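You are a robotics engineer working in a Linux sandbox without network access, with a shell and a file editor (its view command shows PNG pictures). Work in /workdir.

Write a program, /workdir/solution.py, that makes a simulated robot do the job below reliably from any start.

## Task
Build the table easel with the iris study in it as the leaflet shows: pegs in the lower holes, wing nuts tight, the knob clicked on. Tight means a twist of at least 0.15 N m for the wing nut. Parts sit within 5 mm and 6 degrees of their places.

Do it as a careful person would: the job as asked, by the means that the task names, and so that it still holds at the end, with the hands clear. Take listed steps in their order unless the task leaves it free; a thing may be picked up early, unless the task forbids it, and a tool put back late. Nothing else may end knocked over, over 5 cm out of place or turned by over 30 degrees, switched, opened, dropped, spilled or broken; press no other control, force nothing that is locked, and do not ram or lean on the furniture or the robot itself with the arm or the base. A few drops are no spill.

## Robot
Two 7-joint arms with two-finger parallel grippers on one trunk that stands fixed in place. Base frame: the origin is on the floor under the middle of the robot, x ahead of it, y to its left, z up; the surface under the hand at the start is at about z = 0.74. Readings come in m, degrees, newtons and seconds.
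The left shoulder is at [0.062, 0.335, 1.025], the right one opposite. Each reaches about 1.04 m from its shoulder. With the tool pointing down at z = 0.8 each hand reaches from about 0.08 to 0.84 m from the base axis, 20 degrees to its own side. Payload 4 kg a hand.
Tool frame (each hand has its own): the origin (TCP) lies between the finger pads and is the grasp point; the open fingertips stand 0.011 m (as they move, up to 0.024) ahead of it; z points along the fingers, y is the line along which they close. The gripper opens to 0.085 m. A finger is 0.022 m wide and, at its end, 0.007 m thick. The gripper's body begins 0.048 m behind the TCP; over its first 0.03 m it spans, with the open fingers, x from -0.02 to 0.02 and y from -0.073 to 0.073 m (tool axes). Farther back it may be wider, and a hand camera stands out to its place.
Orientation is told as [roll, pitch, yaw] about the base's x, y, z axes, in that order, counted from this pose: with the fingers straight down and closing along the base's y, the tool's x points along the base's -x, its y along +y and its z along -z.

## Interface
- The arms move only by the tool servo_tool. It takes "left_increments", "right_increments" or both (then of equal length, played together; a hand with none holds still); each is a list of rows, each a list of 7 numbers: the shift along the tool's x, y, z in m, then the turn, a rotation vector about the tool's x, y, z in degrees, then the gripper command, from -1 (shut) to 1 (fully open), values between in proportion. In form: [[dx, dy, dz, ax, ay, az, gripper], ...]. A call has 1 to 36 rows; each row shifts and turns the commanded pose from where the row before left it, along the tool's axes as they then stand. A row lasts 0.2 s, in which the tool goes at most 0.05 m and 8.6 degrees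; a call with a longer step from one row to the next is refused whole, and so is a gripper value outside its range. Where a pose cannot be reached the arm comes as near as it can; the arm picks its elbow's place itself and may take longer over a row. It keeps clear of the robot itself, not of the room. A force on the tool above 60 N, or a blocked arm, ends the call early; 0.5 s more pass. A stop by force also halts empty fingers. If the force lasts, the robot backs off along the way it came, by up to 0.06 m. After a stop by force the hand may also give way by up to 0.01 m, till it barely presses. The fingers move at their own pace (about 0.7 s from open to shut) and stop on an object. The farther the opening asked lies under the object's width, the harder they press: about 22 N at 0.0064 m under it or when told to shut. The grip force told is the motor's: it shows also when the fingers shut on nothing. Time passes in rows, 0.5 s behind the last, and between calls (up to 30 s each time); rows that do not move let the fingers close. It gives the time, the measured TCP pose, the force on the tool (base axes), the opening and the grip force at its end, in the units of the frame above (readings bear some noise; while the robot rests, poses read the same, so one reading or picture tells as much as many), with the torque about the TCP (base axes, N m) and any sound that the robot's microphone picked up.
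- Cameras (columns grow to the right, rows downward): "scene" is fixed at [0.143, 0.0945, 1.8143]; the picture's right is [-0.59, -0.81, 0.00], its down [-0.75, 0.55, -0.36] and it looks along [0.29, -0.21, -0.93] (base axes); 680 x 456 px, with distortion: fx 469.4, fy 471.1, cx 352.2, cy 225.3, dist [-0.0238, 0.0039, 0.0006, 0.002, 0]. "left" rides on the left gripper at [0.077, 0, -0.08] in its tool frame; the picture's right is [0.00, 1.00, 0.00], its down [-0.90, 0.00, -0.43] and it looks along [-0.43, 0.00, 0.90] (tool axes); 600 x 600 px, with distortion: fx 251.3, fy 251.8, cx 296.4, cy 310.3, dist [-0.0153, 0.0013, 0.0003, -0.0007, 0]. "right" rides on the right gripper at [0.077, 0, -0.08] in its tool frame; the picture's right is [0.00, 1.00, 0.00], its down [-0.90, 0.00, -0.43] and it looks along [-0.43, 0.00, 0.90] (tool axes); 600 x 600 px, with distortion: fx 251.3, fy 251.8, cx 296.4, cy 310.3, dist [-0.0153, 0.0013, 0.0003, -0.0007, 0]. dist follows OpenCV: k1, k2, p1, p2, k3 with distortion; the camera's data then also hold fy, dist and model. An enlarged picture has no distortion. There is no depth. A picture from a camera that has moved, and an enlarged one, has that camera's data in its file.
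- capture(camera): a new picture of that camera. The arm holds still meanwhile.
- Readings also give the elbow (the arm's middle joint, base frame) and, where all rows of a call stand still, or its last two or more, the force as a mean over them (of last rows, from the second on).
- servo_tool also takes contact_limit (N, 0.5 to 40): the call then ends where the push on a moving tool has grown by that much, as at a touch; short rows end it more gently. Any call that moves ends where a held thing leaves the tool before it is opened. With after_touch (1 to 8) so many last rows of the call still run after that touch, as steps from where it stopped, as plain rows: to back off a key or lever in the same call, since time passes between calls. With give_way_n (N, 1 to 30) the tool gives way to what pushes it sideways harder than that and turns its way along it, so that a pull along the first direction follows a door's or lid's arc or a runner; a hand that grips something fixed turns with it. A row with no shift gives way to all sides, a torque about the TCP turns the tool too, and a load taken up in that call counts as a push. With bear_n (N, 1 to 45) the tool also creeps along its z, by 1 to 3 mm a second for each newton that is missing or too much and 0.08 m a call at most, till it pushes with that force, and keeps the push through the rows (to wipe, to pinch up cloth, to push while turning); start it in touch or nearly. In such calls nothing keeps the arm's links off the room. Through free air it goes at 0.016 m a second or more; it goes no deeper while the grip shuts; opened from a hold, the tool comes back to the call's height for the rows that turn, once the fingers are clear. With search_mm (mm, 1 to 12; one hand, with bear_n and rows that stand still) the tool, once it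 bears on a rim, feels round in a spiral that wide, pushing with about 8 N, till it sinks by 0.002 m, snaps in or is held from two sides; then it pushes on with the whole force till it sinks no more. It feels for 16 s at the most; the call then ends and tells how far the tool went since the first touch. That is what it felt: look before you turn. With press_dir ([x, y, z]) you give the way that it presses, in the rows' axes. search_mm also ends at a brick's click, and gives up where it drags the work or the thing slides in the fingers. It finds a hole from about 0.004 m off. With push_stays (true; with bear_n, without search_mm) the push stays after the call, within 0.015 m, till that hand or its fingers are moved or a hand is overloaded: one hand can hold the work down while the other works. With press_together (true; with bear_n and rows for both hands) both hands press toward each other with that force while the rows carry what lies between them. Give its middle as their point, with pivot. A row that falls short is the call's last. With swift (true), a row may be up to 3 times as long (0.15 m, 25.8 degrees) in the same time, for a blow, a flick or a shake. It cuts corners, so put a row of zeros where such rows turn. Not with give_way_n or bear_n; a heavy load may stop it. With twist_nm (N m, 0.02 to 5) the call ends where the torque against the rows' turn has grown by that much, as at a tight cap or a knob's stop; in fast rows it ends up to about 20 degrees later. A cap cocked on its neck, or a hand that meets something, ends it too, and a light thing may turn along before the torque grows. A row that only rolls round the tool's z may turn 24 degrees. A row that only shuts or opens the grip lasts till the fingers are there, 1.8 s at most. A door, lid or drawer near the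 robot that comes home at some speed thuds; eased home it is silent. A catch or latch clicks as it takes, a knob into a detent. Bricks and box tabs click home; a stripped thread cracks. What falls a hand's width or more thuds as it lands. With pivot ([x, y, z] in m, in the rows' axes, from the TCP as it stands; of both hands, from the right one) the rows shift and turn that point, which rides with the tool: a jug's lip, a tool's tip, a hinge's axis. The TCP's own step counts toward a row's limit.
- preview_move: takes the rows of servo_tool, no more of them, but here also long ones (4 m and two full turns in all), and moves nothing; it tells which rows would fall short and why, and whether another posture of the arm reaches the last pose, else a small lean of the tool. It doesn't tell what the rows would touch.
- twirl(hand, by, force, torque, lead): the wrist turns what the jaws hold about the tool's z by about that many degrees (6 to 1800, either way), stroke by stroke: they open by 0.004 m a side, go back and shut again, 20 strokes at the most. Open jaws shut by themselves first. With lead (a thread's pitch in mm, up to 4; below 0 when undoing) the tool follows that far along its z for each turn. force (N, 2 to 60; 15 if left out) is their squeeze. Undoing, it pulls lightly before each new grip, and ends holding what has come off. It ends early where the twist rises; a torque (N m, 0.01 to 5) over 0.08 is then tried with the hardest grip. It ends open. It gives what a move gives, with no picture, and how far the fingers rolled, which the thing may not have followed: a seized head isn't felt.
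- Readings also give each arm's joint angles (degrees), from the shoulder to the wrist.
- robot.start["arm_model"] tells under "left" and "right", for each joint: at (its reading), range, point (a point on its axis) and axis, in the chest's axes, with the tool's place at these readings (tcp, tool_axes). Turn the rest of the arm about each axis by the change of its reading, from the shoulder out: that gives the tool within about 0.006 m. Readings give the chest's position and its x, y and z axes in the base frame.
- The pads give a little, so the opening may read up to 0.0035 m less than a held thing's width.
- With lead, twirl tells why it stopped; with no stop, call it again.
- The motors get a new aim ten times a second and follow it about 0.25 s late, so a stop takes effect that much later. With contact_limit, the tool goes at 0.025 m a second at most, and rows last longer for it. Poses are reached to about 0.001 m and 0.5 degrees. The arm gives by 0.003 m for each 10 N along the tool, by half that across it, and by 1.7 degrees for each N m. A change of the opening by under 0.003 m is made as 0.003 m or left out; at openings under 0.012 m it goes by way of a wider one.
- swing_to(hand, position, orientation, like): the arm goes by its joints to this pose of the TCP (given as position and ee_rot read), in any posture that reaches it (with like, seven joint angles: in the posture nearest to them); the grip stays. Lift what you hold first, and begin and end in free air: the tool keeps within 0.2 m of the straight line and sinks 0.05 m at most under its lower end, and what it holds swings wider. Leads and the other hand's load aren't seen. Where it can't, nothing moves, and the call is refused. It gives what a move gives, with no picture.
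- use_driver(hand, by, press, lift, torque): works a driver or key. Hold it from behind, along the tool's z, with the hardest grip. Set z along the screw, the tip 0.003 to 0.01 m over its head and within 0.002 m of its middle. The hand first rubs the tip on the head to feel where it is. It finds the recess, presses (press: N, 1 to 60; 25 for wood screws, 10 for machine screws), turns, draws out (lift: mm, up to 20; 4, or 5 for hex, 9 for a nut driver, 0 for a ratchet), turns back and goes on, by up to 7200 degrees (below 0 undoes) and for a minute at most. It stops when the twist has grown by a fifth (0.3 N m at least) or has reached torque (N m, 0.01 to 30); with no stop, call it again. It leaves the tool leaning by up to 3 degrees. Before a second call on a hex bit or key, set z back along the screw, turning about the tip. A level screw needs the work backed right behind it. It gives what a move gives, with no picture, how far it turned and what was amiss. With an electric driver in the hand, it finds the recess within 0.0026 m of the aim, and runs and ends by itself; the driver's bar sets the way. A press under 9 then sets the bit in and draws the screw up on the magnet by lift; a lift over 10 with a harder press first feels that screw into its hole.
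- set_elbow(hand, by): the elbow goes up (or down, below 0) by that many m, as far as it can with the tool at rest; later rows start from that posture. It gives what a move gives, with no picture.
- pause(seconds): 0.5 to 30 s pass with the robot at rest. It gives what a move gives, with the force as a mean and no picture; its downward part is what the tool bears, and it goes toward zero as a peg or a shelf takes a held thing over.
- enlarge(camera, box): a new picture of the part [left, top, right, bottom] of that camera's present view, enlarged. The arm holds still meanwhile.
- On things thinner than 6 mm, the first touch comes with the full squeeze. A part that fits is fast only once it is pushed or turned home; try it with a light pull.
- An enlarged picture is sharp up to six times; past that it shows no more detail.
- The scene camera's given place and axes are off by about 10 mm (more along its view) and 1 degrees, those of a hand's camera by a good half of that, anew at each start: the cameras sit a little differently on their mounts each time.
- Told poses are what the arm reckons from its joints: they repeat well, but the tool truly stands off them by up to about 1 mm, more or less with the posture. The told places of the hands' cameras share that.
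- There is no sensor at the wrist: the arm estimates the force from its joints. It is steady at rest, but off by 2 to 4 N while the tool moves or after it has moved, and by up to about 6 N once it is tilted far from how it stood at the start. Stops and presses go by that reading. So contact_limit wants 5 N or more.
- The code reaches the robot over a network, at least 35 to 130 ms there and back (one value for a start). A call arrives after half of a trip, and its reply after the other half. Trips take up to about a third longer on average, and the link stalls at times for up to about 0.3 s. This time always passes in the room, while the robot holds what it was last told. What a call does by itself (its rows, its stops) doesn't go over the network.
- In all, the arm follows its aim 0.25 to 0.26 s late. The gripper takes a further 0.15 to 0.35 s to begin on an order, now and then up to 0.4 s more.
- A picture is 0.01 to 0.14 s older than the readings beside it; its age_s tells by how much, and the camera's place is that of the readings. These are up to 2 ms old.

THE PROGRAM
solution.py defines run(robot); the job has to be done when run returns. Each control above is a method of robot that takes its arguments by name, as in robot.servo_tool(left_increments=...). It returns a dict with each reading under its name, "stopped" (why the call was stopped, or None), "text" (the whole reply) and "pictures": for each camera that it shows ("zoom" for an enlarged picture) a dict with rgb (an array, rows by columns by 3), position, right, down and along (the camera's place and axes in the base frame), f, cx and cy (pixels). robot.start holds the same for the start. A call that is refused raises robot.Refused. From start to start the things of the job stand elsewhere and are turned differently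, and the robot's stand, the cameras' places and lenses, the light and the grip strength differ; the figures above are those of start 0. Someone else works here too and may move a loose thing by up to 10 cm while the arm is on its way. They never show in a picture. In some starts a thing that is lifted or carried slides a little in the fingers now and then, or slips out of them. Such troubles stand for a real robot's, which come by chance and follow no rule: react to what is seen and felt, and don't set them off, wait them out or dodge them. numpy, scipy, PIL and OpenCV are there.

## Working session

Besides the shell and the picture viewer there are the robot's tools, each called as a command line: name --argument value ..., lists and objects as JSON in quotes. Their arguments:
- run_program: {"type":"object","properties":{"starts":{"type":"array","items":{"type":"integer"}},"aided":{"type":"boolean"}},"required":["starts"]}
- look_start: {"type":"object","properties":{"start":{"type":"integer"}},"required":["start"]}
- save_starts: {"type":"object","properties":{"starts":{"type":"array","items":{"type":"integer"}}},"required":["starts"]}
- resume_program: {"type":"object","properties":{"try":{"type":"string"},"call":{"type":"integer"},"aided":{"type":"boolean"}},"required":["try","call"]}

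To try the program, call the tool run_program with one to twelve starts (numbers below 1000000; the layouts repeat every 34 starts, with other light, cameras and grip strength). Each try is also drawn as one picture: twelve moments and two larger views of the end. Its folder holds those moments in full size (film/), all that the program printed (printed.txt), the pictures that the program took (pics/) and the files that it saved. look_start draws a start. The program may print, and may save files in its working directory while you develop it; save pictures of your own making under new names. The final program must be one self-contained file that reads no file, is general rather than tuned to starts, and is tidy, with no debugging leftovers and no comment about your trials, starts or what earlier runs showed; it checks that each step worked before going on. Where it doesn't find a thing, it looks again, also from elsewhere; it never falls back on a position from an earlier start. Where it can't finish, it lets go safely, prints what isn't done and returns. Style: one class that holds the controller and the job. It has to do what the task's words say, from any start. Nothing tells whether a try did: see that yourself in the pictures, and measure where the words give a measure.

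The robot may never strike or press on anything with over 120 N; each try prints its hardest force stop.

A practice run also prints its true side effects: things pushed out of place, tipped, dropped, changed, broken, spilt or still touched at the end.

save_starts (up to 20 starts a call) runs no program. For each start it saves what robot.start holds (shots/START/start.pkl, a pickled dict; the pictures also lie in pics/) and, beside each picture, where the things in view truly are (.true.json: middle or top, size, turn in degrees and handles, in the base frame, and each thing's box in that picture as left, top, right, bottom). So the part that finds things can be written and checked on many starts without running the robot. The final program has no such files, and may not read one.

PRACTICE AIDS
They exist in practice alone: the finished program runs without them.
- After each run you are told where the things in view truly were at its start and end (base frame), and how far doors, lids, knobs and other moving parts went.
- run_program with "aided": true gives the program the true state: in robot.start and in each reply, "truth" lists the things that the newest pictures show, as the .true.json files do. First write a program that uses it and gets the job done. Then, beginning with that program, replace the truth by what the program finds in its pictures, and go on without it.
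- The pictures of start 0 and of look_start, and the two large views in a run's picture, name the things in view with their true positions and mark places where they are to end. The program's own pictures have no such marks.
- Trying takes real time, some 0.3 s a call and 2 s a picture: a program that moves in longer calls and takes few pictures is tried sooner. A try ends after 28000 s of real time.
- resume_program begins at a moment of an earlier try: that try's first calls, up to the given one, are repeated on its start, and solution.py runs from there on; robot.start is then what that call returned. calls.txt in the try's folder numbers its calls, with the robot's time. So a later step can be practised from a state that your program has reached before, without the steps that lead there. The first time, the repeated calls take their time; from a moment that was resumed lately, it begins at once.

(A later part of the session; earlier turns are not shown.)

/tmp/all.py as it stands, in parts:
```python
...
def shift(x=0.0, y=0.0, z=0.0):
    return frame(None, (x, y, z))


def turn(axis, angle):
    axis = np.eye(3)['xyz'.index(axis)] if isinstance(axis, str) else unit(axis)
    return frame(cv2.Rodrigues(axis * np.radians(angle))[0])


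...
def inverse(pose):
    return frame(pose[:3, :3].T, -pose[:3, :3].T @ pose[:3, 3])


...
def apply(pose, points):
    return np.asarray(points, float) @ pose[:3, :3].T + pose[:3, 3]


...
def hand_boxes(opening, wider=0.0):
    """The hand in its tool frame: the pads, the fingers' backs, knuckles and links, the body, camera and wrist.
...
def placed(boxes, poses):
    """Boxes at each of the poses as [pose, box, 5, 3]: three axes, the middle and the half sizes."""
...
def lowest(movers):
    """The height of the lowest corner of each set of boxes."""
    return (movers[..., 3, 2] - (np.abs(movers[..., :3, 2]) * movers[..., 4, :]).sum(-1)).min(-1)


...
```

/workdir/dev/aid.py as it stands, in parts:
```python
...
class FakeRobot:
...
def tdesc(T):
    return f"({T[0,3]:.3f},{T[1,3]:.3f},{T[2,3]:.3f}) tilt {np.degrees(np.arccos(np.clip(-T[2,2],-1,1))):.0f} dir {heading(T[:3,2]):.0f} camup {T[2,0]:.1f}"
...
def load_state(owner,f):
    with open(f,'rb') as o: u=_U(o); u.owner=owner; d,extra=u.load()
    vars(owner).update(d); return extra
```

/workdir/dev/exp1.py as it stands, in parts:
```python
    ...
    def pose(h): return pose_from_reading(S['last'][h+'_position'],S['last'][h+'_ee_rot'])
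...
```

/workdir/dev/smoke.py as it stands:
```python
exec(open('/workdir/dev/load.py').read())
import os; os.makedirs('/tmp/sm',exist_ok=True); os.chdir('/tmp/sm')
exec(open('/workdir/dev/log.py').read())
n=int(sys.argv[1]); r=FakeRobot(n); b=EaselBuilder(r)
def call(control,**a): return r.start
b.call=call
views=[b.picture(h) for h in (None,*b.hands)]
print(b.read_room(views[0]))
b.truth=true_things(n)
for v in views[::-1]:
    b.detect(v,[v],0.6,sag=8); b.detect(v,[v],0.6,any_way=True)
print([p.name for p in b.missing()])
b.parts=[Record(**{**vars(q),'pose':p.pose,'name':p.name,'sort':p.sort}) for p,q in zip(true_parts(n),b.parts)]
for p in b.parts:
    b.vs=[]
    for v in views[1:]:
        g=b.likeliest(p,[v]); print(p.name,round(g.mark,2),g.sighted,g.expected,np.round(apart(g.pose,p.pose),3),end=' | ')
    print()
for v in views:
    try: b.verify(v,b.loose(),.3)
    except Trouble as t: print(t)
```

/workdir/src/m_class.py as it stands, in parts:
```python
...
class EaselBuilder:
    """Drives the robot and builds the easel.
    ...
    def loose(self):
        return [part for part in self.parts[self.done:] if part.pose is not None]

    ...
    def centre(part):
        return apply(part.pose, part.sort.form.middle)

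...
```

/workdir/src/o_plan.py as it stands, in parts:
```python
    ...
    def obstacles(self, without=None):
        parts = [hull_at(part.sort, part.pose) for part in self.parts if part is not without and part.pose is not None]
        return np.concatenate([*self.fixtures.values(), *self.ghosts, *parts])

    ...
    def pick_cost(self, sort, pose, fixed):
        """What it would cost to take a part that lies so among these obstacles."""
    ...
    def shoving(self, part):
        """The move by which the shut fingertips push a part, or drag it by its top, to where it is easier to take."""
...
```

```bash
cd /workdir && cat src/o_plan.py
```

```text
    # ------------------------------------------------------------ choosing grasps

    def obstacles(self, without=None):
        parts = [hull_at(part.sort, part.pose) for part in self.parts if part is not without and part.pose is not None]
        return np.concatenate([*self.fixtures.values(), *self.ghosts, *parts])

    def standing(self, number):
        """The obstacles that cannot be cleared away when the step of this number is due."""
        boxes = [*self.fixtures.values()] + [hull_at(KINDS[step.name], self.site @ step.seat) for step in LEAFLET[:number]]
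        study = self.parts[STUDY]
        return np.concatenate(boxes + ([hull_at(study.sort, study.pose)] if number < STUDY and study.pose is not None else []))

    def options(self, hand, sort, poses, index, fixed, leads=()):
        """Which of the grasps the hand can have on a part at the pose beside each, and at what cost.

        Without leads, the part goes straight up from the table and so does the empty hand. With them,
        it passes these offsets, and the empty hand may also draw back along the fingers.
        """
        grasps, arm = grasps_of(sort), hand.arm
        tools = poses @ grasps.tool[index]
        on_table, leads = not len(leads), np.array(leads if len(leads) else [LIFT * UP])
        wrists = tools[:, :3, 3] - tools[:, :3, 2] * arm.lengths[2] - arm.shoulder
        far = np.maximum(np.linalg.norm(wrists, axis=1), np.linalg.norm(wrists + leads[-1], axis=1))
        which = np.nonzero((tools[:, 2, 2] < 0.3) & (far < 0.729))[0]
        boxes = placed(grasps.boxes[index[which]], tools[which])
        fine = (lowest(boxes[:, :4]) > self.height + FLOOR_ROOM) & (lowest(boxes[:, 4:]) > self.height + 0.004)
        which, boxes = which[fine], boxes[fine]

        def gaps(boxes, offsets, against, far):
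            moving = boxes.copy()
            moving[:, :, 3] += np.reshape(offsets, (-1, 1, 3))
            return clearance(moving, against, far)

        gap = np.full((len(which), 2), np.inf)
        corners_of_way = np.vstack([np.zeros(3), leads])
        for a, b in zip(corners_of_way, leads):
            for offset in np.linspace(a, b, int(np.linalg.norm(b - a) / 0.022) + 2):
                fingers, body = gaps(boxes[:, :4], offset, fixed, 0.006), gaps(boxes[:, 4:], offset, fixed, 0.01)
                gap = np.minimum(gap, np.column_stack([fingers, body]))
                fine = gap.min(1) > 0.0008
                which, boxes, gap = which[fine], boxes[fine], gap[fine]
        own = placed(grasps.boxes[index[which]], grasps.tool[index[which]])
        exits = np.full((len(which), 3), np.nan)
        for way in ([UP * np.ones((len(which), 1))] if on_table else [UP * np.ones((len(which), 1)), -tools[which, :3, 2]]):
            free = np.ones(len(which), bool)
            for length in np.array([0.2, 0.5, 1.0]) * LIFT:
                in_part = np.einsum('nji,nj->ni', poses[which, :3, :3], way * length)
                needed = 0.006 if length == LIFT else -0.0003
                free &= gaps(own, in_part, placed(sort.form.body, np.eye(4))[0], 0.007) > needed
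                if not on_table:
                    free &= gaps(boxes, way * length, fixed, 0.002) > 0.0008
            exits[free] = way[free] * LIFT
        fine = np.isfinite(exits[:, 0])
        which, gap, exits = which[fine], gap[fine], exits[fine]
        joints = postures(arm, tools[which])
        cost, ends = strain(arm, joints), []
        for offset in [leads[-1]] + [exits] * (not on_table):
            there = tools[which]
            there[:, :3, 3] += offset
            ends.append(postures(arm, there))
            cost = np.where(np.abs(ends[-1] - joints).max(2) < 70, np.maximum(cost, strain(arm, ends[-1])), np.inf)
        best = np.argsort(cost, 1)[:, :8]
        cost = np.take_along_axis(cost, best, 1)
        cost += ((1 - gap / (0.006, 0.01)) ** 2 @ (1.5, 3) + 0.5 * (1 + tools[which, 2, 2]))[:, None]
        fine = np.isfinite(cost[:, 0])
        return Record(hand=hand, which=which[fine], index=index[which][fine], pose=poses[which][fine], exit=exits[fine],
                      cost=cost[fine], joints=np.take_along_axis(ends[0], best[..., None], 1)[fine])

    def all_options(self, hand, sort, poses, index, fixed, leads=()):
        """The options for each of the grasps at each of the poses."""
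        poses = np.reshape(poses, (-1, 4, 4))
        return self.options(hand, sort, np.repeat(poses, len(index), 0), np.tile(index, len(poses)), fixed, leads)

    def picks(self, part, fixed):
        """For each hand, the options for taking a part from where it lies.

        Those like a grasp that failed cost more, and so do leaning ones on the tips of a nut with a wing on the table.
        """
        grasps = grasps_of(part.sort)
        found = [self.all_options(hand, part.sort, part.pose, np.arange(len(grasps.cost)), fixed) for hand in self.hands]
        for picks in found if part.rolled else ():
            picks.cost += 5 * ((grasps.width > 0.02) & (np.abs(grasps.tool[:, 2, 2]) > 0.1))[picks.index, None]
        for picks, (hand, tool) in itertools.product(found, part.shunned):
            unlike = (grasps.tool[picks.index] - tool)[:, :3] / (0.5, 0.5, 0.5, 0.025)
            picks.cost += (3 if hand is picks.hand else 1) * np.exp(-(unlike ** 2).sum((1, 2)))[:, None]
        return found

    def cheapest(self, part, picks, places, fixed, extra=None):
        """The best move that takes a part by one of the picks and sets it down by one of the places."""
        hand, grasps = picks.hand, grasps_of(part.sort)
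        row = np.full(len(grasps.cost), -1)
        row[picks.index] = np.arange(len(picks.index))
        k = np.nonzero(row[places.index] >= 0)[0]
        base = grasps.cost[places.index[k]] + (0 if extra is None else extra[k])
        order = np.argsort(base + places.cost[k, 0] + picks.cost[row[places.index[k]], 0])[:400]
        k, base = k[order], base[order]
        i = row[places.index[k]]
        a, b = np.nan_to_num(picks.joints[i][:, :, None]), np.nan_to_num(places.joints[k][:, None])
        cost = base[:, None, None] + picks.cost[i][:, :, None] + places.cost[k][:, None]
        cost = cost + np.abs(a - b).max(3) / 150 + 2 * (a[..., 5] * b[..., 5] < 0)
        cost += np.abs(a - self.joints(hand)).max(3) / 400
        for flat in np.argsort(cost, None)[:60]:
            n, p, q = np.unravel_index(flat, cost.shape)
            links = link_boxes(hand.arm, [a[n, p, 0], b[n, 0, q]])[:, 1:]
            if np.isfinite(cost[n, p, q]) and clearance(links, fixed).min() > 0.03 and lowest(links).min() > self.height + 0.03:
                grasp = picks.index[i[n]]
                return Record(part=part, hand=hand, tool=grasps.tool[grasp], width=grasps.width[grasp], pick=a[n, p, 0],
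                              place=b[n, 0, q], goal=places.pose[k[n]], exit=places.exit[k[n]], cost=cost[n, p, q],
                              step=None, lean=np.eye(4), giving=None)
        return None

    @staticmethod
    def varied(sort, index, costs, *rests, count=24):
        """Some of the cheapest grasps, all unlike, that suit the part lying in each of these ways."""
        grasps = grasps_of(sort)
        index = index[np.argsort(grasps.cost[index] + costs)]
        for rest in rests:
            tools = rest @ grasps.tool[index]
            index = index[(lowest(placed(grasps.boxes[index], tools)) > FLOOR_ROOM) & (tools[:, 2, 2] < -0.1)]
        keys = np.round(np.hstack([grasps.tool[index, :3, 2] * 9, grasps.tool[index, :3, 1] * 9,
                                   grasps.tool[index, :3, 3] / 0.05]))
        return index[np.sort(np.unique(keys, axis=0, return_index=True)[1])][:count]

    def seatings(self, hand, step, fixed, index=None):
        """The options for setting a step's part in its seat in the easel."""
        sort, grasps = KINDS[step.name], grasps_of(KINDS[step.name])
        index = np.arange(len(grasps.cost)) if index is None else index
        index = index[grasps.cost[index] < WEAK]
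        if step.name == 'nut':
            index = index[grasps.width[index] < 0.02]
        if step.name == 'knob':
            index = index[grasps.tool[index, 2, 2] < -0.85][:400]
        for point in step.sights:
            tools = grasps.tool[index]
            seen = apply(inverse(CAMERA), np.einsum('nji,nj->ni', tools[:, :3, :3], point - tools[:, :3, 3]))
            beside = np.linalg.norm((tools @ CAMERA)[:, :2, 3], axis=1) > 0.045
            index = index[(seen[:, 1] < 0.58 * seen[:, 2]) & (seen[:, 1] > -seen[:, 2]) & beside]
        turns = np.array([turn('z', a) for a in range(0, 360, 15)]) if step.name == 'nut' else sort.alike
        return self.all_options(hand, sort, self.site @ step.seat @ turns, index, fixed, step.leads @ self.site[:3, :3].T)

    def spots(self, part, rest, fixed):
        """For one free spot on the table after another, the poses that the part may be laid in there."""
        xy = np.stack(np.meshgrid(np.arange(0.24, 0.9, 0.02), np.arange(-0.6, 0.5, 0.02)), -1).reshape(-1, 2)
        points = np.column_stack([xy, np.full(len(xy), self.height + 0.004)])
        fixed = np.concatenate([fixed, self.reserved] + [each.room for each in self.loose() if each is not part])
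        dots = placed(np.zeros((1, 3, 2)), np.array([shift(*p) for p in points]))
        room = np.minimum(clearance(dots, fixed, 0.07), self.within(points) - 0.03)
        cost = np.linalg.norm(xy - HANDY, axis=1) / 0.1 - room / 0.025 + np.where(room > 0.025, 0, np.inf)
        while np.isfinite(cost.min()):
            spot = xy[cost.argmin()]
            cost[np.linalg.norm(xy - spot, axis=1) < 0.03] = np.inf
            poses = np.array([shift(*spot, self.height) @ turn('z', yaw) @ rest for yaw in range(0, 360, 20)])
            gap = clearance(placed(part.sort.form.hull, poses), fixed, 0.03)
            edge = np.array([self.within(apply(pose, corners(part.sort.form.bounds))).min() for pose in poses])
            fine = (gap > 0.016) & (edge > 0.015)
            if fine.any():
                yield poses[fine], (0.03 - gap[fine]) / 0.02

    def within(self, points):
        """How far points lie inside the table's edges."""
        local = apply(inverse(self.table.pose), points)
        return np.min([local[..., 0], self.table.depth - local[..., 0], -local[..., 1]], 0)

    def direct_move(self, part, step, picks, fixed):
        """The best move that takes a part straight to its seat."""
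        moves = [self.cheapest(part, pick, self.seatings(pick.hand, step, fixed, pick.index), fixed) for pick in picks]
        move = min(filter(None, moves), key=lambda move: move.cost, default=None)
        if move:
            move.step, move.turn = step, rigid(inverse(self.site @ step.seat) @ move.goal)
        return move

    def next_move(self, part, step):
        """The move that seats a part or, if there is no good one, lays it down so that there will be one."""
        fixed = self.obstacles(part)
        picks = self.picks(part, fixed)
        direct = self.direct_move(part, step, picks, fixed)
        if step.name == 'study' or direct and direct.cost < 6 + 3 * part.layings:
            return direct
        staged = self.staging(part, step, picks, fixed, fixed)
        if not staged and not part.sort.small and part.pose[2, :3] @ part.sort.rests[0][2, :3] < 0.9:
            staged = first_of(self.passing(part, step, pick, fixed) for pick in picks if len(pick.index))
        return direct if direct and (not staged or staged.cost + 1 > direct.cost) else staged

    def clearing(self, part):
        """The move that lays a part aside for later."""
        fixed, number = self.obstacles(part), self.last_use(part)
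        later = np.concatenate([fixed, self.standing(number)])
        return None if number == STUDY else self.staging(part, LEAFLET[number], self.picks(part, fixed), fixed, later)

    @staticmethod
    def last_use(part):
        return max(number for number, step in enumerate(LEAFLET) if step.name == part.name)

    def staging(self, part, step, picks, fixed, later):
        """The best move to a spot on the table from which the part gets on to its seat, among the later obstacles."""
        sort, grasps = part.sort, grasps_of(part.sort)
        every = np.arange(len(grasps.cost))
        seatings = [self.seatings(hand, step, later, every) for hand in self.hands]
        layings = sorted(sort.layings, key=lambda laying: -round(3 * laying[0][2, :3] @ step.seat[2, :3]))
        for rank, (rest, lean) in enumerate(layings):
            firsts = [(pick, self.varied(sort, pick.index, pick.cost[:, 0], rest @ lean)) for pick in picks]
            seconds = []
            for seating in seatings:
                costs = np.full(len(every), np.inf)
                np.minimum.at(costs, seating.index, grasps.cost[seating.index] + seating.cost[:, 0])
                seconds.append((seating.hand, self.varied(sort, seating.index, seating.cost[:, 0], rest), costs))
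            if rank and not any(len(index) for _, index, _ in seconds):
                index = np.unique(np.concatenate([self.varied(sort, every, 0, rest, goal @ tilt)
                                                  for goal, tilt in layings if goal is layings[0][0]]))
                seconds = [(hand, index, grasps.cost + 3) for hand in self.hands]
            firsts, seconds = ([entry for entry in entries if len(entry[1])] for entries in (firsts, seconds))
            best, found = None, 0
            for poses, crowding in itertools.islice(self.spots(part, rest, later), 30) if firsts and seconds else ():
                then = np.full(len(poses), np.inf)
                for hand, index, costs in seconds:
                    again = self.all_options(hand, sort, poses, index, later)
                    np.minimum.at(then, again.which // len(index), costs[again.index] + again.cost[:, 0])
                fine = np.isfinite(then)
                for pick, index in firsts if fine.any() else ():
                    places = self.all_options(pick.hand, sort, poses[fine] @ lean, index, fixed)
                    move = self.cheapest(part, pick, places, fixed, (then + crowding)[fine][places.which // len(index)])
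                    if move:
                        found += 1
                        best = move if best is None or move.cost < best.cost else best
                if best and best.cost < 4 + 0.5 * found:
                    break
            if best:
                best.lean = lean
                return best
        return None

    def meeting(self, part, hands, grasps, fixed):
        """The part's pose in the air at which both hands can have their grasps on it, their postures and the cost."""
        poses = np.tile(np.eye(4), (800, 1, 1))
        poses[:, :3, :3] = Rotation.random(len(poses), random_state=self.random).as_matrix()
        poses[:, :3, 3] = (self.random.uniform((0.36, -0.15, 0.9), (0.62, 0.15, 1.2), (len(poses), 3))
                           - poses[:, :3, :3] @ part.sort.form.middle)
< truncated lines 239-250 >
...oxes, fixed)[0], lowest(boxes)[0] - self.height) > 0.03
                        and clearance(np.array(first)[:, 9:], second[0]).min() > 0.015
                        and clearance(np.array(second)[:, 9:], first[0]).min() > 0.015):
                    return Record(pose=poses[i], joints=(paths[0][0], paths[1][-1]), cost=costs[i])
        return None

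    def passing(self, part, step, picks, fixed):
        """The best move by which the other hand takes a part from the one that picks it, and lays it right way up."""
        sort, grasps, hands = part.sort, grasps_of(part.sort), (picks.hand, self.other(picks.hand))
        gives = self.varied(sort, picks.index, picks.cost[:, 0], count=60)
        takes = self.varied(sort, np.nonzero(grasps.cost < WEAK)[0], 0, sort.rests[0], count=120)
        rows = [np.nonzero(picks.index == give)[0][0] for give in gives]
        givers, takers = (np.array([placed(hand_boxes(grasps.width[i], 2 * FINGER_ROOM), grasps.tool[i])[0] for i in index])
                          for index in (gives, takes))
        gaps = np.array([clearance(givers, boxes, 0.025) for boxes in takers])
        costs = np.where(gaps > 0.008, grasps.cost[gives] + picks.cost[rows, 0] + (0.025 - gaps) / 0.008, np.inf)
        totals = costs.min(1) + grasps.cost[takes] + 2 * (sort.rests[0] @ grasps.tool[takes])[:, 2, 2]
        found = {}
        for i in np.argsort(totals)[:min(np.isfinite(totals).sum(), 16)]:
            k = costs[i].argmin()
            meeting = self.meeting(part, hands, grasps.tool[[gives[k], takes[i]]], fixed)
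            if meeting:
                found[takes[i]] = Record(part=part, hand=picks.hand, tool=grasps.tool[gives[k]], width=grasps.width[gives[k]],
                                         pick=picks.joints[rows[k], 0], goal=meeting.pose, place=meeting.joints[0],
                                         taker=meeting.joints[1], cost=costs[i, k] + meeting.cost)
        taken = Record(hand=hands[1], index=np.array(list(found)), cost=np.array([[each.cost] for each in found.values()]),
                       joints=np.array([[each.taker] for each in found.values()]))
        move = self.staging(part, step, [taken], fixed, fixed) if found else None
        if move:
            move.giving = next(each for each in found.values() if np.array_equal(each.taker, move.pick))
        return move

    def pick_cost(self, sort, pose, fixed):
        """What it would cost to take a part that lies so among these obstacles."""
        grasps, least = grasps_of(sort), np.inf
        for picks in (self.all_options(hand, sort, pose, np.arange(len(grasps.cost)), fixed) for hand in self.hands):
            cost = grasps.cost[picks.index, None] + picks.cost
            best = np.unravel_index(np.argsort(cost, None)[:200], cost.shape)
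            links = link_boxes(picks.hand.arm, np.nan_to_num(picks.joints[best]))[:, 1:]
            least = min(least, cost[best][clearance(links, fixed) > 0.04].min(initial=np.inf))
        return least

    def is_hemmed_in(self, part):
        """Whether a loose part lies on others, where the easel is to stand, or so that it would be hard to take later."""
        key = np.round(np.array([part.pose, self.site]) / 0.01).tobytes()
        if part.hemmed[0] != key:
            gap = clearance(hull_at(part.sort, part.pose)[None], placed(EASEL_ROOM, self.site)[0])[0]
            now, later = (self.pick_cost(part.sort, part.pose, self.standing(n)) for n in (0, self.last_use(part)))
            part.hemmed = key, gap < 0.006 or later > max(now + 0.8, 3.5) or np.isinf(later)
        return part.hemmed[1] or is_propped(part.sort, part.pose)

    def making_room(self, part, attempt, depth=1):
        """The move that clears away a loose part without which the attempt would find a move for this one."""
        others = [each for each in self.loose() if each is not part and each.name != 'study' and each.layings < 4]
        others.sort(key=lambda each: np.linalg.norm(self.centre(each) - self.centre(part)))
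        homes = [each.pose for each in others]
        for absent in [[each] for each in others] + [others]:
            for each in absent:
                each.pose = None
            move = attempt()
            for each, home in zip(others, homes):
                each.pose = home
            if move:
                hands = placed(hand_boxes(move.width, FINGER_ROOM), np.array([part.pose, move.goal]) @ move.tool)
                part.room = np.concatenate([*hands, grown(hull_at(part.sort, move.goal), 0.02)])
                for each in absent:
                    if len(absent) == 1 or clearance(hull_at(each.sort, each.pose)[None], part.room)[0] < 0.005:
                        move = self.clearing(each) or depth and self.making_room(each, lambda: self.clearing(each), 0)
                        if move:
                            return move
        return None

    def shoving(self, part):
        """The move by which the shut fingertips push a part, or drag it by its top, to where it is easier to take."""
        fixed, standing, shut, best = self.obstacles(part), self.standing(self.done), hand_boxes(0.0), None
        tools = np.array([turn('z', yaw) @ turn('y', lean) @ turn('z', roll) @ frame(FINGERS_DOWN) for yaw, lean, roll
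                          in itertools.product(range(0, 360, 15), (0, 15, 25, 35, 45, 60), range(0, 360, 45))])
        tools[:, :2, 3] = self.centre(part)[:2] - tools[:, :2, 2] * fingertip(0.0)
        tools[:, 2, 3] = self.height + 0.002 - lowest(placed(shut, tools))
        tools = tools[lowest(placed(shut[:4], tools)) < self.height + 0.004]
        top = apply(part.pose, corners(part.sort.form.body[0]))[:, 2].max()
        on_top = shift(z=top - self.height - 0.0035) @ tools[(tools[:, 2, 2] < -0.9) & part.sort.small]
        for yaw in range(0, 360, 20):
            along, starts, ahead = turn('z', yaw)[:3, 0], tools.copy(), {}
            for length in (0.025, 0.04, 0.06, 0.09, 0.12):
                slide = np.array([moved(part.pose, along * (length + more)) for more in (-0.01, 0, 0.012)])
                if (clearance(placed(part.sort.form.hull, slide), fixed).min() < 0.006
                        or self.within(apply(slide[-1], corners(part.sort.form.bounds))).min() < 0.04):
                    break
                room = clearance(placed(part.sort.form.hull, slide[1]), standing, 0.15)[0]
                costs = [self.pick_cost(part.sort, slide[1], boxes) for boxes in (fixed, standing)]
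                ahead[length] = min(costs[0], costs[1] + 4, 25) - 30 * room
            near = np.arange(len(starts))
            for _ in range(60 if ahead else 0):
                near = near[clearance(placed(shut, starts[near]), hull_at(part.sort, part.pose), 0.006) < 0.005]
                starts[near, :3, 3] -= 0.003 * along
            starts = np.concatenate([starts, shift(*0.004 * along) @ on_top])
            starts = starts[clearance(placed(shut, starts), fixed, 0.004) > 0.003]
            for length in ahead if len(starts) else ():
                then = min(cost + 60 * (far - length) + 10 * far for far, cost in ahead.items() if far >= length)
                offsets = [LIFT * UP, 0.03 * UP, *np.outer(np.linspace(0, length, 6), along)]
                ways = np.array([shift(*offset) @ starts for offset in offsets])
                ways = ways[:, np.min([clearance(placed(shut, poses), fixed, 0.004) for poses in ways], 0) > 0.003]
                for hand in self.hands if ways.size else ():
                    first, *others = (postures(hand.arm, ways[k]) for k in (0, 2, -1))
                    cost = np.max([strain(hand.arm, q) + 99 * ~(np.abs(q - first).max(2) < 60) for q in (first, *others)], 0)
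                    drags = lowest(placed(shut, ways[2])) > self.height + 0.004
                    cost += (then + 3 * np.maximum(-ways[0, :, :3, 2] @ along, 0) + ways[0, :, 2, 2] + 8 * drags)[:, None]
                    i, k = np.unravel_index(cost.argmin(), cost.shape)
                    if cost[i, k] < (best.cost if best else 50):
                        best = Record(part=part, hand=hand, way=ways[[0, 2, -1], i], pick=first[i, k], tool=None,
                                      goal=moved(part.pose, length * along), cost=cost[i, k])
        return best

    def plan(self):
        """The next move: one that makes room where room is needed, else one that brings the step's part on."""
        step = LEAFLET[self.done]
        hemmed = sorted(filter(self.is_hemmed_in, self.loose()),
                        key=lambda part: (part.name != step.name, not is_propped(part.sort, part.pose)))
        own = [part for part in hemmed[:1] if part.name == step.name]
        move = first_of(self.clearing(part) for part in hemmed[len(own):] if part.layings < 3)
        stuck = [part for part in hemmed if part.sort.small and part.shoves < 4
                 and np.isinf(self.pick_cost(part.sort, part.pose, self.standing(self.done)))]
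        move = move or first_of(map(self.shoving, stuck))
        if move:
            return move
        twins = [part for part in self.loose() if part.name == step.name]
        moves = [move for move in (self.next_move(part, step) for part in twins) if move]
        if moves:
            return min(moves, key=lambda move: move.cost + 2 * (move.step is None) - 9 * any(move.part is p for p in own))
        move = (first_of(self.making_room(part, lambda: self.next_move(part, step)) for part in twins)
                or first_of(self.shoving(part) for part in twins + hemmed if part.shoves < 5 and part.name != 'study'))
        if move is None:
            for part in twins:
                self.disbelieve(part)
            raise Trouble(f'there is no way to bring the {step.name} to its seat')
        return move

    # ------------------------------------------------------------ choosing the site

    def from_above(self, point, headings, fixed, opening, rolls=(-180, 180)):
        """The best hand, pose and posture for having the fingertips straight down on a point; None if there is none."""
        poses = np.array([shift(*point) @ turn('z', yaw) @ frame(FINGERS_DOWN) @ shift(0, 0, -fingertip(0.01))
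                          for yaw in headings])
        blocked = clearance(placed(hand_boxes(opening)[2:], poses), fixed) < 0.002
        best = Record(cost=np.inf)
        for hand in self.hands:
            joints = postures(hand.arm, shift(0, 0, 0.025) @ poses)
            cost = strain(hand.arm, joints) + np.abs(np.nan_to_num(joints) - self.joints(hand)).max(2) / 200
            roll = joints[..., 6] * hand.arm.signs[6]
            cost[blocked[:, None] | (roll < rolls[0]) | (roll > rolls[1])] = np.inf
            i, k = np.unravel_index(cost.argmin(), cost.shape)
            if cost[i, k] < best.cost:
                best = Record(cost=cost[i, k], hand=hand, pose=poses[i], joints=joints[i, k])
        return best if np.isfinite(best.cost) else None

    def rehearse(self, budget):
        """What building at the site would cost, as far as the budget goes, and the boxes that the hands would need."""
        total, zones = 0.0, [placed(EASEL_ROOM, self.site)[0]]
        for number in (15, 10, 11, STUDY, 8, 5, 6, 12, 7, 14, 9, 3, 4, 1, 2):
            step, fixed = LEAFLET[number], self.standing(number)
            grasps, part = grasps_of(KINDS[step.name]), self.parts[number]
            if number == STUDY and part.pose is not None:
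                move = self.direct_move(part, step, self.picks(part, fixed), fixed)
                total += 0.3 * move.cost if move else 30
                continue
            good = np.nonzero(grasps.cost < 1.6)[0]
            seatings = [self.seatings(hand, step, fixed, good[::1 + len(good) // 1300 * 2]) for hand in self.hands]
            costs = np.concatenate([grasps.cost[each.index] + each.cost[:, 0] for each in seatings])
            total += 0.3 * np.sort(costs)[:6].mean() if len(costs) else 30
            if len(costs):
                index, pose = (np.concatenate([getattr(each, field) for each in seatings])[costs.argmin()]
                               for field in ('index', 'pose'))
                zones.append(placed(grasps.boxes[index], pose @ grasps.tool[index])[0])
            if step.name == 'peg':
                total += 4 * (self.peg_pusher(number, PEG_DIPS[2], self.standing(0)) is None)
            if step.name in ('nut', 'knob'):
                point = apply(self.site, (step.seat[0, 3], 0, KNOB_TOP if step.name == 'knob' else PADDLE_HEIGHT))
                stand = self.from_above(point, range(0, 360, 45), fixed, CLEAR_OF_WINGS)
                total += 0.5 * stand.cost if stand else 30
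            if total > budget:
                break
        zones = np.concatenate(zones)
        return total, zones[lowest(zones[:, None]) < self.height + 0.06]

    def sites(self):
        """Yields the places where the easel might stand, each with the cost of getting the sole there and making room."""
        sole = self.parts[0]
        others = [hull_at(part.sort, part.pose) for part in self.loose() if part is not sole]

        def in_the_way(poses):
            return sum(clearance(placed(EASEL_ROOM, poses), boxes, 0.01) < 0.006 for boxes in others)

        for pose in sole.pose @ sole.sort.alike if sole.pose[2, 2] > 0.9 else ():
            room = clearance(placed(EASEL_ROOM, pose), self.standing(0))[0]
            if room > 0.012:
                yield pose, 0.8 * in_the_way(pose)[0] + 2 * (room < 0.025)
        poses = np.array([shift(x, y, self.height) @ turn('z', yaw) for x in np.arange(0.36, 0.64, 0.025)
                          for y in np.arange(-0.45, 0.25, 0.025) for yaw in range(-180, 1, 15)])
        poses = poses[[self.within(apply(pose, corners(block(214, (-88, 78), 0)))).min() > 0.03 for pose in poses]]
        room = clearance(placed(EASEL_ROOM, poses), self.standing(0), 0.12)
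        effort = 2.5 + 0.8 * in_the_way(poses)
        promise = effort + np.linalg.norm(poses[:, :2, 3] - HANDY, axis=1) / 0.12 - room / 0.05 - poses[:, 0, 1]
        promise[room < 0.03] = np.inf
        for _ in range(8):
            if np.isfinite(promise.min()):
                best = promise.argmin()
                yield poses[best], effort[best]
                promise[np.abs((poses - poses[best]) / (0.6, 0.6, 0.6, 0.06)).max((1, 2)) < 1] = np.inf

    def choose_site(self):
        """Settles where the easel will stand: where the sole lies, unless another place is worth the work."""
        best = Record(cost=np.inf)
        for self.site, effort in self.sites():
            cost, zones = self.rehearse(best.cost - effort)
            if cost + effort < best.cost:
                best = Record(cost=cost + effort, site=self.site, zones=zones)
        self.site, self.reserved, sole = best.site, best.zones, self.parts[0]
        if min(np.abs(self.site - pose).max() for pose in sole.pose @ sole.sort.alike) < 1e-6:
            sole.pose, self.done = self.site, 1
```

```bash
cd /workdir && export OMP_NUM_THREADS=1 && ./build.sh dev/aid.py dev/log.py && ls runs/048_start68/state*.pkl | tail -12 && cat dev/load.py && grep -n "def shove" -A32 src/s_handle.py
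```

```text
3338 solution.py
runs/048_start68/state54.pkl
runs/048_start68/state540.pkl
runs/048_start68/state541.pkl
runs/048_start68/state547.pkl
runs/048_start68/state588.pkl
runs/048_start68/state596.pkl
runs/048_start68/state602.pkl
runs/048_start68/state605.pkl
runs/048_start68/state606.pkl
runs/048_start68/state611.pkl
runs/048_start68/state646.pkl
runs/048_start68/state78.pkl
import sys,pickle,time,glob,json
sys.path.insert(0,'/workdir/dev')
_src=''.join(open(f).read() for f in sorted(glob.glob('/workdir/src/[a-z]_*.py')))
open('/tmp/all.py','w').write(_src)
exec(compile(_src,'/tmp/all.py','exec'))
exec(open('/workdir/dev/aid.py').read())
np.set_printoptions(precision=4,suppress=True,linewidth=160)
117:    def shove(self, move):
118-        """Pushes a part along the table; afterwards it has to be found anew."""
119-        hand, part, (above, start, end) = move.hand, move.part, move.way
120-        self.bring(hand, above, move.pick)
121-        planned = self.centre(part)
122-        self.look_over(hand, part)
123-        self.set_jaws(hand, 0.0)
124-        start, hand.escape = moved(start, self.centre(part) - planned), [above]
125-        part.shoves += 1
126-        if self.push(hand, start) > 0.003:
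127-            raise Trouble(f'the fingers met something on their way to the {part.name}')
128-        hand.escape = [start, above]
129-        self.push(hand, end)
130-        self.run_through(hand, straight(hand.aim, start, 0.02) + straight(start, above, 0.02))
131-        part.pose, hand.escape = move.goal, []
132-        self.set_jaws(hand, WIDE_OPEN)
133-        self.lose(part)
134-
135-    # ------------------------------------------------------------ seating a part
136-
137-    def level(self):
138-        """Draws the measured easel toward its true form, standing flat on the table."""
139-        flat = shift(*self.site[:2, 3], self.height) @ turn('z', heading(self.site[:3, 0]))
140-        for part, step in zip(self.built(), LEAFLET):
141-            local = inverse(self.site) @ part.pose
142-            part.pose = flat @ (local if part.name == 'nut' else between(step.seat, local, 0.5))
143-        self.site, self.cover = flat, None
144-
145-    def target(self, step):
146-        """The easel's frame as the parts that take a step's part tell it."""
147-        frames = [self.parts[number].pose @ inverse(LEAFLET[number].seat) for number, _ in step.mates]
148-        if len(frames) == 1:
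149-            return frames[0]
```

```bash
cd /workdir && cat src/m_class.py src/t_job.py
```

```text
# ---------------------------------------------------------------- the job

class Trouble(Exception):
    """A step went amiss and has to be thought out anew."""


def first_of(things):
    return next(filter(None, things), None)


def is_by_wings(move):
    return move.part.name == 'nut' and move.width > 0.02


def slant_cost(tools, unlike=()):
    """What it costs to look with the tool in each of these poses; it has to be turned well away from those unlike."""
    alike = [any(apart(tool, pose)[1] < 80 for pose in unlike) for tool in tools]
    return np.where(alike, np.inf, np.degrees(np.arccos(np.clip(-tools[:, 2, 2], -1, 1))) / 25)


WIDE_OPEN = 0.085
LIFT = 0.07
FLOOR_ROOM = 0.0007
GRAZE = 0.0025
TOUCH = 6.0
PATIENCE = 45
OUT_OF_REACH = 'its way is out of reach'
HANDY = np.array([0.47, -0.05])
CAMERA = frame(Rotation.from_matrix([[0, -0.902, -0.431], [1, 0, 0], [0, -0.431, 0.902]]).as_matrix(), (0.077, 0, -0.08))
CAMERA_PLAY = (2, 2, 2, 0.3, 0.3, 0.3)
EASEL_ROOM = np.array([block(214, 54, (0, 28)), block(180, (-88, 78), (0, 52))])
RACK = block(72, 52, (-6, 13))
RACK_FLOOR = 0.006
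CHEST = block((-150, 155), 920, (780, 905))
POLE = block(80, 80, (905, 1900))

# The places beside its measured middle where a seat may truly lie.
OFFSETS = plane_grid(np.zeros(3), 0.00301, 0.0001)[..., :2]

# How high, in mm, the ledge's two holes are over the uprights' tops: at first, with one end in, and with both.
LEDGE_SLANTS = ((3, 10), (-5, 3), (-9, -4.5))

# A foot that catches above this height is off along the sole; one that catches below it, across the sole.
NOTCH_CATCH = 0.0142

# The pads turn a wing nut as paddles, one on each wing; their squeeze times 0.055 m is the twist.
PADDLE_OPENING = 0.017
CLEAR_OF_WINGS = 0.044
PADDLE_HEIGHT = 0.2045
TIGHT_SQUEEZE = 4.8
TIGHT_HEIGHT = 0.202
KNOB_TOP = 0.273

# A fingertip that pushes a peg home rises from a dip, to lift the peg's head, to a point past its end; all in mm.
PEG_DIPS = (8, 6, 4.5, 2.5)
PEG_PAST = (0, 2, 2)


class EaselBuilder:
    """Drives the robot and builds the easel.

    parts lists the parts in the order of the leaflet; the first so many that are done stand in
    the easel, whose frame is the site. A part that has to be looked for has no pose.
    """

    def __init__(self, robot):
        self.robot, self.reply = robot, robot.start
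        chest = np.array(robot.start['chest position'])
        self.hands = [Record(name=name, arm=make_arm(robot.start['arm_model'][name], chest), opening=WIDE_OPEN,
                             load=None, hold=None, width=0.0, origin=None, escape=[], mount=np.eye(4), doubt=1.0,
                             pictures=0) for name in ('left', 'right')]
        for hand in self.hands:
            hand.aim = self.tool(hand)
            hand.lens = make_view(robot.start['pictures'][hand.name], hand.name)
            hand.camera = inverse(hand.aim) @ hand.lens.told
        self.scene = make_view(robot.start['pictures']['scene'], 'scene')
        self.scene_mount = np.eye(4)
        self.height = 0.74
        self.middle = on_plane(self.scene, self.scene.centre, self.height)
        head = block(140, 140, 140) + self.scene.told[:3, 3, None]
        self.fixtures = {'robot': placed(np.array([CHEST, POLE, head]), np.eye(4))[0]}
        self.table = self.site = self.reserved = self.cover = None
        self.parts = [Record(name=step.name, sort=KINDS[step.name], pose=None, last=self.middle, shunned=[],
                             hemmed=(None, False), room=np.zeros((0, 5, 3)), layings=0, shoves=0, rolled=False,
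                             fast=step.name not in ('nut', 'knob')) for step in LEAFLET]
        self.done, self.mirages, self.ghosts = 0, [], []
        self.clicked, self.unsure, self.spent = False, None, [0] * (len(LEAFLET) + 1)
        self.random = np.random.default_rng(1)

    def built(self):
        return self.parts[:self.done]

    def loose(self):
        return [part for part in self.parts[self.done:] if part.pose is not None]

    def missing(self):
        return [part for part in self.parts if part.pose is None]

    def number(self, part):
        return next(i for i, each in enumerate(self.parts) if each is part)

    @staticmethod
    def centre(part):
        return apply(part.pose, part.sort.form.middle)

    def lose(self, part):
        """Takes a part for missing; till the next search is over, the arms keep out of where it stood on the table."""
        if part.pose is not None:
            hull = hull_at(part.sort, part.pose)
            self.ghosts += [hull] * bool(lowest(hull[None])[0] < self.height + 0.01)
            part.last, part.pose, part.layings = self.centre(part), None, 0

    def disbelieve(self, part):
        """Takes a part for lost; whatever looks like it in the same place counts for less from now on."""
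        self.mirages.append((part.name, self.centre(part)))
        self.lose(part)

    # ------------------------------------------------------------ the job

    def advance(self):
        """Does the next thing that brings the easel on."""
        part = next((part for part in self.built()[::-1] if not part.fast), None)
        if part:
            self.unsure = part
            {'nut': self.tighten, 'knob': self.click_on, 'peg': self.push_home}[part.name](part)
            self.unsure = None
            return
        name = LEAFLET[self.done].name
        if any(part.last is not None for part in self.missing()) or all(part.name != name for part in self.loose()):
            self.search()
        if all(part.name != name for part in self.loose()):
            self.spent[self.done] += PATIENCE // 4
            self.unsure = self.done and next(part for part in self.missing() if part.name == name)
            for part in self.loose():
                self.lose(part)
            raise Trouble(f'the {name} is not to be found')
        if self.site is None:
            self.choose_site()
            return
        move = self.plan()
        if move.tool is None:
            self.shove(move)
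            return
        (self.hand_over if move.giving else self.pick)(move)
        if move.step and self.done:
            self.clicked, self.unsure = False, move.part
            self.seat(move)
            self.unsure = None
        else:
            self.lay(move.hand, move.goal, move.tool, move.place, move.lean)
            if move.step:
                self.enter(move.part)
                self.site = move.part.pose
        move.part.shunned = []

    def back_off(self):
        """Draws the hands out of where they are, and lays what they hold back where it came from."""
        for hand in sorted(self.hands, key=lambda hand: hand.load is not None):
            way, hand.escape = hand.escape, []
            if way and hand.load is None and self.reading(hand, 'gripper_force') > 1:
                self.set_jaws(hand, self.reading(hand, 'opening') + FINGER_ROOM)
            if not all(self.push(hand, pose) < 0.012 for pose in way) and hand.load is not None:
                part = hand.load
                self.let_go(hand, -LIFT * hand.aim[:3, 2])
                self.lose(part)
            if hand.load is not None:
                self.lay(hand, hand.origin.pose, hand.origin.grasp, hand.origin.joints)

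    def set_down(self, hand):
        """Lowers what a hand still holds till it touches, and lets go of it there."""
        if hand.load is not None:
            self.push(hand, moved(hand.aim, (self.height - hand.aim[2, 3]) * UP))
            self.let_go(hand, LIFT * UP)

    def relocate(self, views):
        """Finds the easel in the views, wherever near its site it has been shoved; tells how well it shows."""
        spots = plane_grid(self.site[:3, 3], 0.12, 0.003).reshape(-1, 3)
        yaws, starts = heading(self.site[:3, 0]) + np.arange(-36, 37, 1.5), []
        for view, (part, step) in itertools.product(views, zip(self.built()[:3], LEAFLET)):
            stuff = foreground(view, part.sort.tone, (), self.height)
            places = best_places(view, stuff, outline_of(part.sort, step.seat), spots, yaws, 2)
            starts += [inverse(self.site) @ place for place, _ in places]
        self.level()
        return self.refit(views, self.built(), self.site, (4, 4, 1, 0, 0, 3), starts, 0.006).share

    def review(self):
        """Looks at the easel from two sides, to tell whether its last part has left it or the next has fallen in."""
        height = max(self.centre(part)[2] for part in self.built())
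        views = self.look_around(self.hands, np.array([*self.site[:2, 3], (height + self.height) / 2]), 0.3, [(20, 40)] * 2)
        last, doubted, self.unsure = self.built()[-1], self.unsure, None
        for peg in self.parts[PEGS] if self.done > RAIL else ():
            peg.fast = False
        if not views:
            return
        checked = last.fast and (last is doubted or not last.sort.small and self.number(doubted) >= self.done)
        if self.relocate(views) < 0.5 and self.done == 1:
            self.strike_off(last)
            self.site = None
            return
        if self.done > 1 and checked and not self.is_seated(views):
            self.strike_off(last)
            doubted = last
        if self.done < len(LEAFLET) and doubted.pose is None and doubted.name == LEAFLET[self.done].name:
            self.look_in_seat(doubted, views)

    def look_in_seat(self, part, views):
        """Looks for a missing part in its seat, where it counts as built in, and then askew near it."""
        step, nut = LEAFLET[self.done], part.name == 'nut'
        part.pose = seat = self.target(step) @ step.seat
        result = self.refit(views, [part], seat, PLAY[step.name], [turn('z', a) for a in range(15, 180, 15) if nut], 0.003)
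        if (result.count > 20 and result.share > (0.3 if nut and part.last is None else 0.65)
                and np.linalg.norm((part.pose - seat)[:2, 3]) < 0.005):
            part.last = None
            self.enter(part)
        elif part.sort.small:
            part.pose = None
        else:
            part.pose = seat
            self.find_propped(part, views)

    def is_finished(self):
        return self.done == len(LEAFLET) and all(part.fast for part in self.parts)

    def build(self):
        """Builds the easel; after a trouble it backs off, looks again and goes on, as long as its patience lasts."""
        tasks = [self.survey]
        while (tasks or not self.is_finished()) and max(self.spent) < PATIENCE:
            task = tasks.pop(0) if tasks else self.advance
            self.spent[self.done] += 1
            try:
                task()
            except Exception as trouble:
                print(f'With {self.done} parts in place: {trouble}.')
                tasks = [self.back_off] + [self.survey] * ('unseen' in self.fixtures) + [self.review] * bool(self.unsure)

    def finish(self):
        """Lets go of everything, clears the hands away and tells what is not done."""
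        for hand, task in itertools.product(self.hands, (lambda _: self.back_off(), self.set_down, self.park)):
            try:
                task(hand)
            except Exception as trouble:
                print(f'While clearing away: {trouble}.')
        undone = [part.name for number, part in enumerate(self.parts) if number >= self.done or not part.fast]
        print('Not done: ' + ', '.join(undone) + '.' if undone else 'The easel is built.')


def run(robot):
    builder = EaselBuilder(robot)
    builder.build()
    builder.finish()
```

```bash
cd /workdir && export OMP_NUM_THREADS=1 && cat > /tmp/t68.py <<'EOF'
exec(open('/workdir/dev/load.py').read())
import sys
for st in sys.argv[1:]:
    b=EaselBuilder(FakeRobot(0)); load_state(b,f'/workdir/runs/048_start68/state{st}.pkl')
    for p in b.parts: p.rolled=False
    print(st,b.done,[(p.name,None if p.pose is None else b.centre(p).round(3)) for p in b.parts if p.name=='nut'])
    for p in b.loose():
        if p.name=='nut':
            print(b.centre(p),p.pose[2,:3],apply(inverse(b.site),b.centre(p)),p.shoves)
            t=time.time(); m=b.shoving(p); print(time.time()-t)
            if m: print(m.cost,m.hand.name,[tdesc(w) for w in m.way],lowest(placed(hand_boxes(0),m.way[1]))-.74,(m.goal-p.pose)[:3,3])
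EOF
ls runs/048_start68/state*.pkl | sed 's/.*state//;s/.pkl//' | sort -n | tr '\n' ' '; python3 /tmp/t68.py 541 547 588 596 602 605 606 611 646
```

```text
22 36 50 54 78 113 136 166 193 225 252 284 310 325 354 403 410 416 430 447 464 481 490 513 528 537 540 541 547 588 596 602 605 606 611 646 541 11 [('nut', array([ 0.403, -0.062,  0.951])), ('nut', None)]
547 11 [('nut', array([ 0.403, -0.062,  0.951])), ('nut', None)]
588 11 [('nut', array([ 0.402, -0.062,  0.952])), ('nut', None)]
596 11 [('nut', array([ 0.402, -0.062,  0.95 ])), ('nut', None)]
602 11 [('nut', array([ 0.403, -0.06 ,  0.951])), ('nut', None)]
605 11 [('nut', array([ 0.403, -0.06 ,  0.951])), ('nut', None)]
606 11 [('nut', array([ 0.403, -0.06 ,  0.951])), ('nut', None)]
611 11 [('nut', array([ 0.403, -0.06 ,  0.951])), ('nut', None)]
646 11 [('nut', array([ 0.403, -0.06 ,  0.951])), ('nut', None)]
```

```bash
cd /workdir && export OMP_NUM_THREADS=1 && (python3 dev/smoke.py 3 | tail -3; python3 dev/oracle.py 8,11 | uniq)
```

```text
[0 #0]   LOSE rail verify
[0 #0]   LOSE study verify
the sole is not where it was
The easel is built.
== 8 site [0.56 0.08] -150 t=1109 calls=517 swings=33 short=0 cpu=30 foot>:l0.9 upright>:l3.4 clamp>:r1.3 sole>:l4.1 sole:l0.6 foot:l0.9 foot:r3.6* upright:l1.7 upright>:r3.9 upright:l3.2 peg:l4.2 peg:r4.6 trough:l0.6* rail>:r3.4 ledge>:r8.4 ledge:r4.1* rail:r1.2* nut>:r3.7 nut:l0.7* P6 P8 nut>:r5.1 nut>:r2.5 nut:l0.7* P6 P8 mast:l2.0 W0.93/0.29/0.6s study:l2.3 W0.88/0.39/0.3s clamp:l1.6* knob:l1.4 P8 P8
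The easel is built.
== 11 site [ 0.56 -0.  ] -120 t=1092 calls=509 swings=40 short=0 cpu=28 foot>:l1.3 nut>:r1.8 knob>:r2.5 nut~:l6.7 sole:l0.7 foot:r1.4 foot:l2.4 upright>:r2.7 upright:l2.7 upright>:l2.7 upright:r1.5 peg:l3.6 peg:l3.8 trough:l0.6* ledge>:r5.2 ledge:l4.7* rail:r1.5* nut:l1.0* P6 P8 nut>:r7.2 nut>:r1.7 nut:r0.6* P6 P8 mast:l4.0 W0.88/0.22/0.5s study:l1.4 W0.77/0.24/0.3s clamp:l1.1* knob:r1.4 P6 P8
```

```bash
cd /workdir && export OMP_NUM_THREADS=1 && python3 /tmp/t68.py 490 513 528 537; grep -n "^With\|TRUE" runs/048_start68/printed.txt | cut -c1-170 | tail -22
```

```text
490 11 [('nut', array([ 0.403, -0.062,  0.951])), ('nut', None)]
513 11 [('nut', array([ 0.403, -0.062,  0.951])), ('nut', array([0.296, 0.039, 0.746]))]
[0.296  0.0389 0.7457] [-0.      0.8572 -0.515 ] [-0.2128  0.0319  0.0055] 0
11.150948524475098
-3.1173371495601834 left ['(0.296,0.005,0.839) tilt 15 dir 165 camup 0.2', '(0.296,0.005,0.769) tilt 15 dir 165 camup 0.2', '(0.312,0.093,0.769) tilt 15 dir 165 camup 0.2'] [0.002] [0.0156 0.0886 0.    ]
528 11 [('nut', array([ 0.403, -0.062,  0.951])), ('nut', array([0.34 , 0.039, 0.746]))]
[0.3405 0.0386 0.7465] [0. 1. 0.] [-0.1744  0.0543  0.0064] 0
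14.517863988876343
-4.066174549199163 right ['(0.347,0.000,0.836) tilt 0 dir 0 camup 0.0', '(0.347,0.000,0.766) tilt 0 dir 0 camup 0.0', '(0.332,0.089,0.766) tilt 0 dir 0 camup 0.0'] [0.002] [-0.0156  0.0886  0.    ]
537 11 [('nut', array([ 0.403, -0.062,  0.951])), ('nut', None)]
416:[1045 #589]     TRUE ledge peg [ 70.5 -11.2  68.2   1.8  88. ]
417:[1045 #589]     TRUE ledge peg [-69.8 -12.2  68.2  -2.2  88. ]
418:[1045 #589]     TRUE picture ledge [  0.2 -12.4  83.2  -0.2   1. ]
420:[1057 #593]     TRUE ledge peg [ 69.9 -11.1  69.5   2.   88. ]
421:[1057 #593]     TRUE ledge peg [-70.3 -12.5  69.5  -2.   88. ]
422:[1057 #593]     TRUE picture ledge [ -0.4 -12.5  84.5  -0.    1. ]
423:[1059 #594]     TRUE ledge peg [ 69.4 -10.3  70.5  -1.   91. ]
424:[1061 #595]     TRUE ledge peg [ 69.1 -11.7  69.5   1.   89. ]
427:[1061 #596]     TRUE ledge peg [ 69.2 -12.   69.8   0.8  89. ]
428:[1061 #596]     TRUE ledge peg [-70.3 -12.4  69.8  -2.2  88. ]
429:[1061 #596]     TRUE picture ledge [ -0.8 -11.8  84.8  -0.2   1. ]
432:[1065 #597]     TRUE ledge peg [ 69.2 -12.   69.8   0.8  89. ]
433:[1065 #597]     TRUE ledge peg [-70.3 -12.4  69.8  -2.2  88. ]
434:[1065 #597]     TRUE picture ledge [ -0.8 -11.8  84.8  -0.2   1. ]
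436:[1070 #600]     TRUE ledge peg [-69.4 -10.7  70.7  -1.9  91. ]
439:[1072 #602]     TRUE ledge peg [ 69.7 -11.3  69.6   2.2  88. ]
440:[1072 #602]     TRUE ledge peg [-70.3 -11.9  70.6  -0.8  90. ]
441:[1072 #602]     TRUE picture ledge [  0.2 -12.4  84.6   0.2   0. ]
445:With 11 parts in place: there is no way to bring the nut to its seat.
448:With 11 parts in place: there is no way to bring the nut to its seat.
452:With 11 parts in place: there is no way to bring the nut to its seat.
478:With 11 parts in place: the nut is not to be found.
```

```bash
cd /workdir && export OMP_NUM_THREADS=1 && grep -n "DETECT\|found\|nut" runs/048_start68/printed.txt | sed -n '/#53[0-9]/,$p' | cut -c1-190 | head -40
```

```text
368:[920 #530]   look nut mark 0.93 True share 0.9 scores [51, 1] up [-0.  1. -0.] moved [-0.03 -0.16] 0.98 true [-0.36 -1.57 -0.5 ]
369:[920 #531]   verify scene (nut 0.00), (mast 0.00), study 0.91, clamp 0.95, knob 0.97
371:[931 #537]   LOSE nut feel_load
372:With 11 parts in place: the nut slipped out of the fingers.
374:[935 #540]   detect scene 0.72 [('nut', [0.392, -0.001, 0.746])] cpu 0.49
375:[935 #540]   LOSE nut disbelieve
376:With 11 parts in place: there is no way to bring the nut to its seat.
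377:[935 #541]   detect scene 0.72 [('nut', [0.392, -0.001, 0.746])] cpu 0.46
378:[935 #541]   LOSE nut disbelieve
379:With 11 parts in place: there is no way to bring the nut to its seat.
382:[961 #547]   detect left 0.72 [('nut', [0.392, -0.001, 0.746])] cpu 0.54
383:[961 #547]   LOSE nut disbelieve
384:With 11 parts in place: there is no way to bring the nut to its seat.
410:With 11 parts in place: the nut is not to be found.
443:[1084 #605]   detect scene 0.72 [('nut', [0.392, -0.001, 0.746]), ('mast', [0.487, 0.136, 0.752]), ('study', [0.635, -0.02, 0.819]), ('clamp', [0.559, 0.021, 0.749]), ('knob', [0.42, -0.
444:[1084 #605]   LOSE nut disbelieve
445:With 11 parts in place: there is no way to bring the nut to its seat.
446:[1084 #606]   detect scene 0.72 [('nut', [0.392, -0.001, 0.746])] cpu 0.48
447:[1084 #606]   LOSE nut disbelieve
448:With 11 parts in place: there is no way to bring the nut to its seat.
450:[1116 #611]   detect left 0.72 [('nut', [0.392, -0.001, 0.746])] cpu 0.64
451:[1116 #611]   LOSE nut disbelieve
452:With 11 parts in place: there is no way to bring the nut to its seat.
478:With 11 parts in place: the nut is not to be found.
480:Not done: nut, mast, study, clamp, knob.
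```

```bash
cd /workdir && export OMP_NUM_THREADS=1 && cat > /tmp/t68.py <<'EOF'
exec(open('/workdir/dev/load.py').read())
b=EaselBuilder(FakeRobot(0)); load_state(b,f'/workdir/runs/048_start68/state540.pkl')
for p in b.parts: p.rolled=False
p=[p for p in b.parts if p.name=='nut'][1]
print(apply(inverse(b.site),np.array([0.392,-0.001,0.746])))
for k,rest in enumerate(p.sort.rests):
  for yaw in (0,70,140):
    pose=turn('z',yaw)@rest
    c=apply(pose,p.sort.form.middle)
    p.pose=shift(0.392-c[0],-0.001-c[1],b.height)@pose
    t=time.time(); m=b.shoving(p); print(k,yaw,p.pose[2,:3],round(time.time()-t,1), b.pick_cost(p.sort,p.pose,b.obstacles(p)))
    if m: print('   ',m.cost,m.hand.name,[tdesc(w) for w in m.way],lowest(placed(hand_boxes(0),m.way[1]))-.74,(m.goal-p.pose)[:3,3])
EOF
python3 /tmp/t68.py
```

```text
[-0.1099  0.0464  0.006 ]
0 0 [0. 1. 0.] 1.6 inf
0 70 [0. 1. 0.] 1.7 inf
0 140 [0. 1. 0.] 1.7 inf
1 0 [0. 0. 1.] 1.8 inf
1 70 [0. 0. 1.] 1.8 inf
1 140 [0. 0. 1.] 2.0 inf
2 0 [ 0.      0.8572 -0.515 ] 1.8 inf
2 70 [ 0.      0.8572 -0.515 ] 1.8 inf
2 140 [ 0.      0.8572 -0.515 ] 1.8 inf
```

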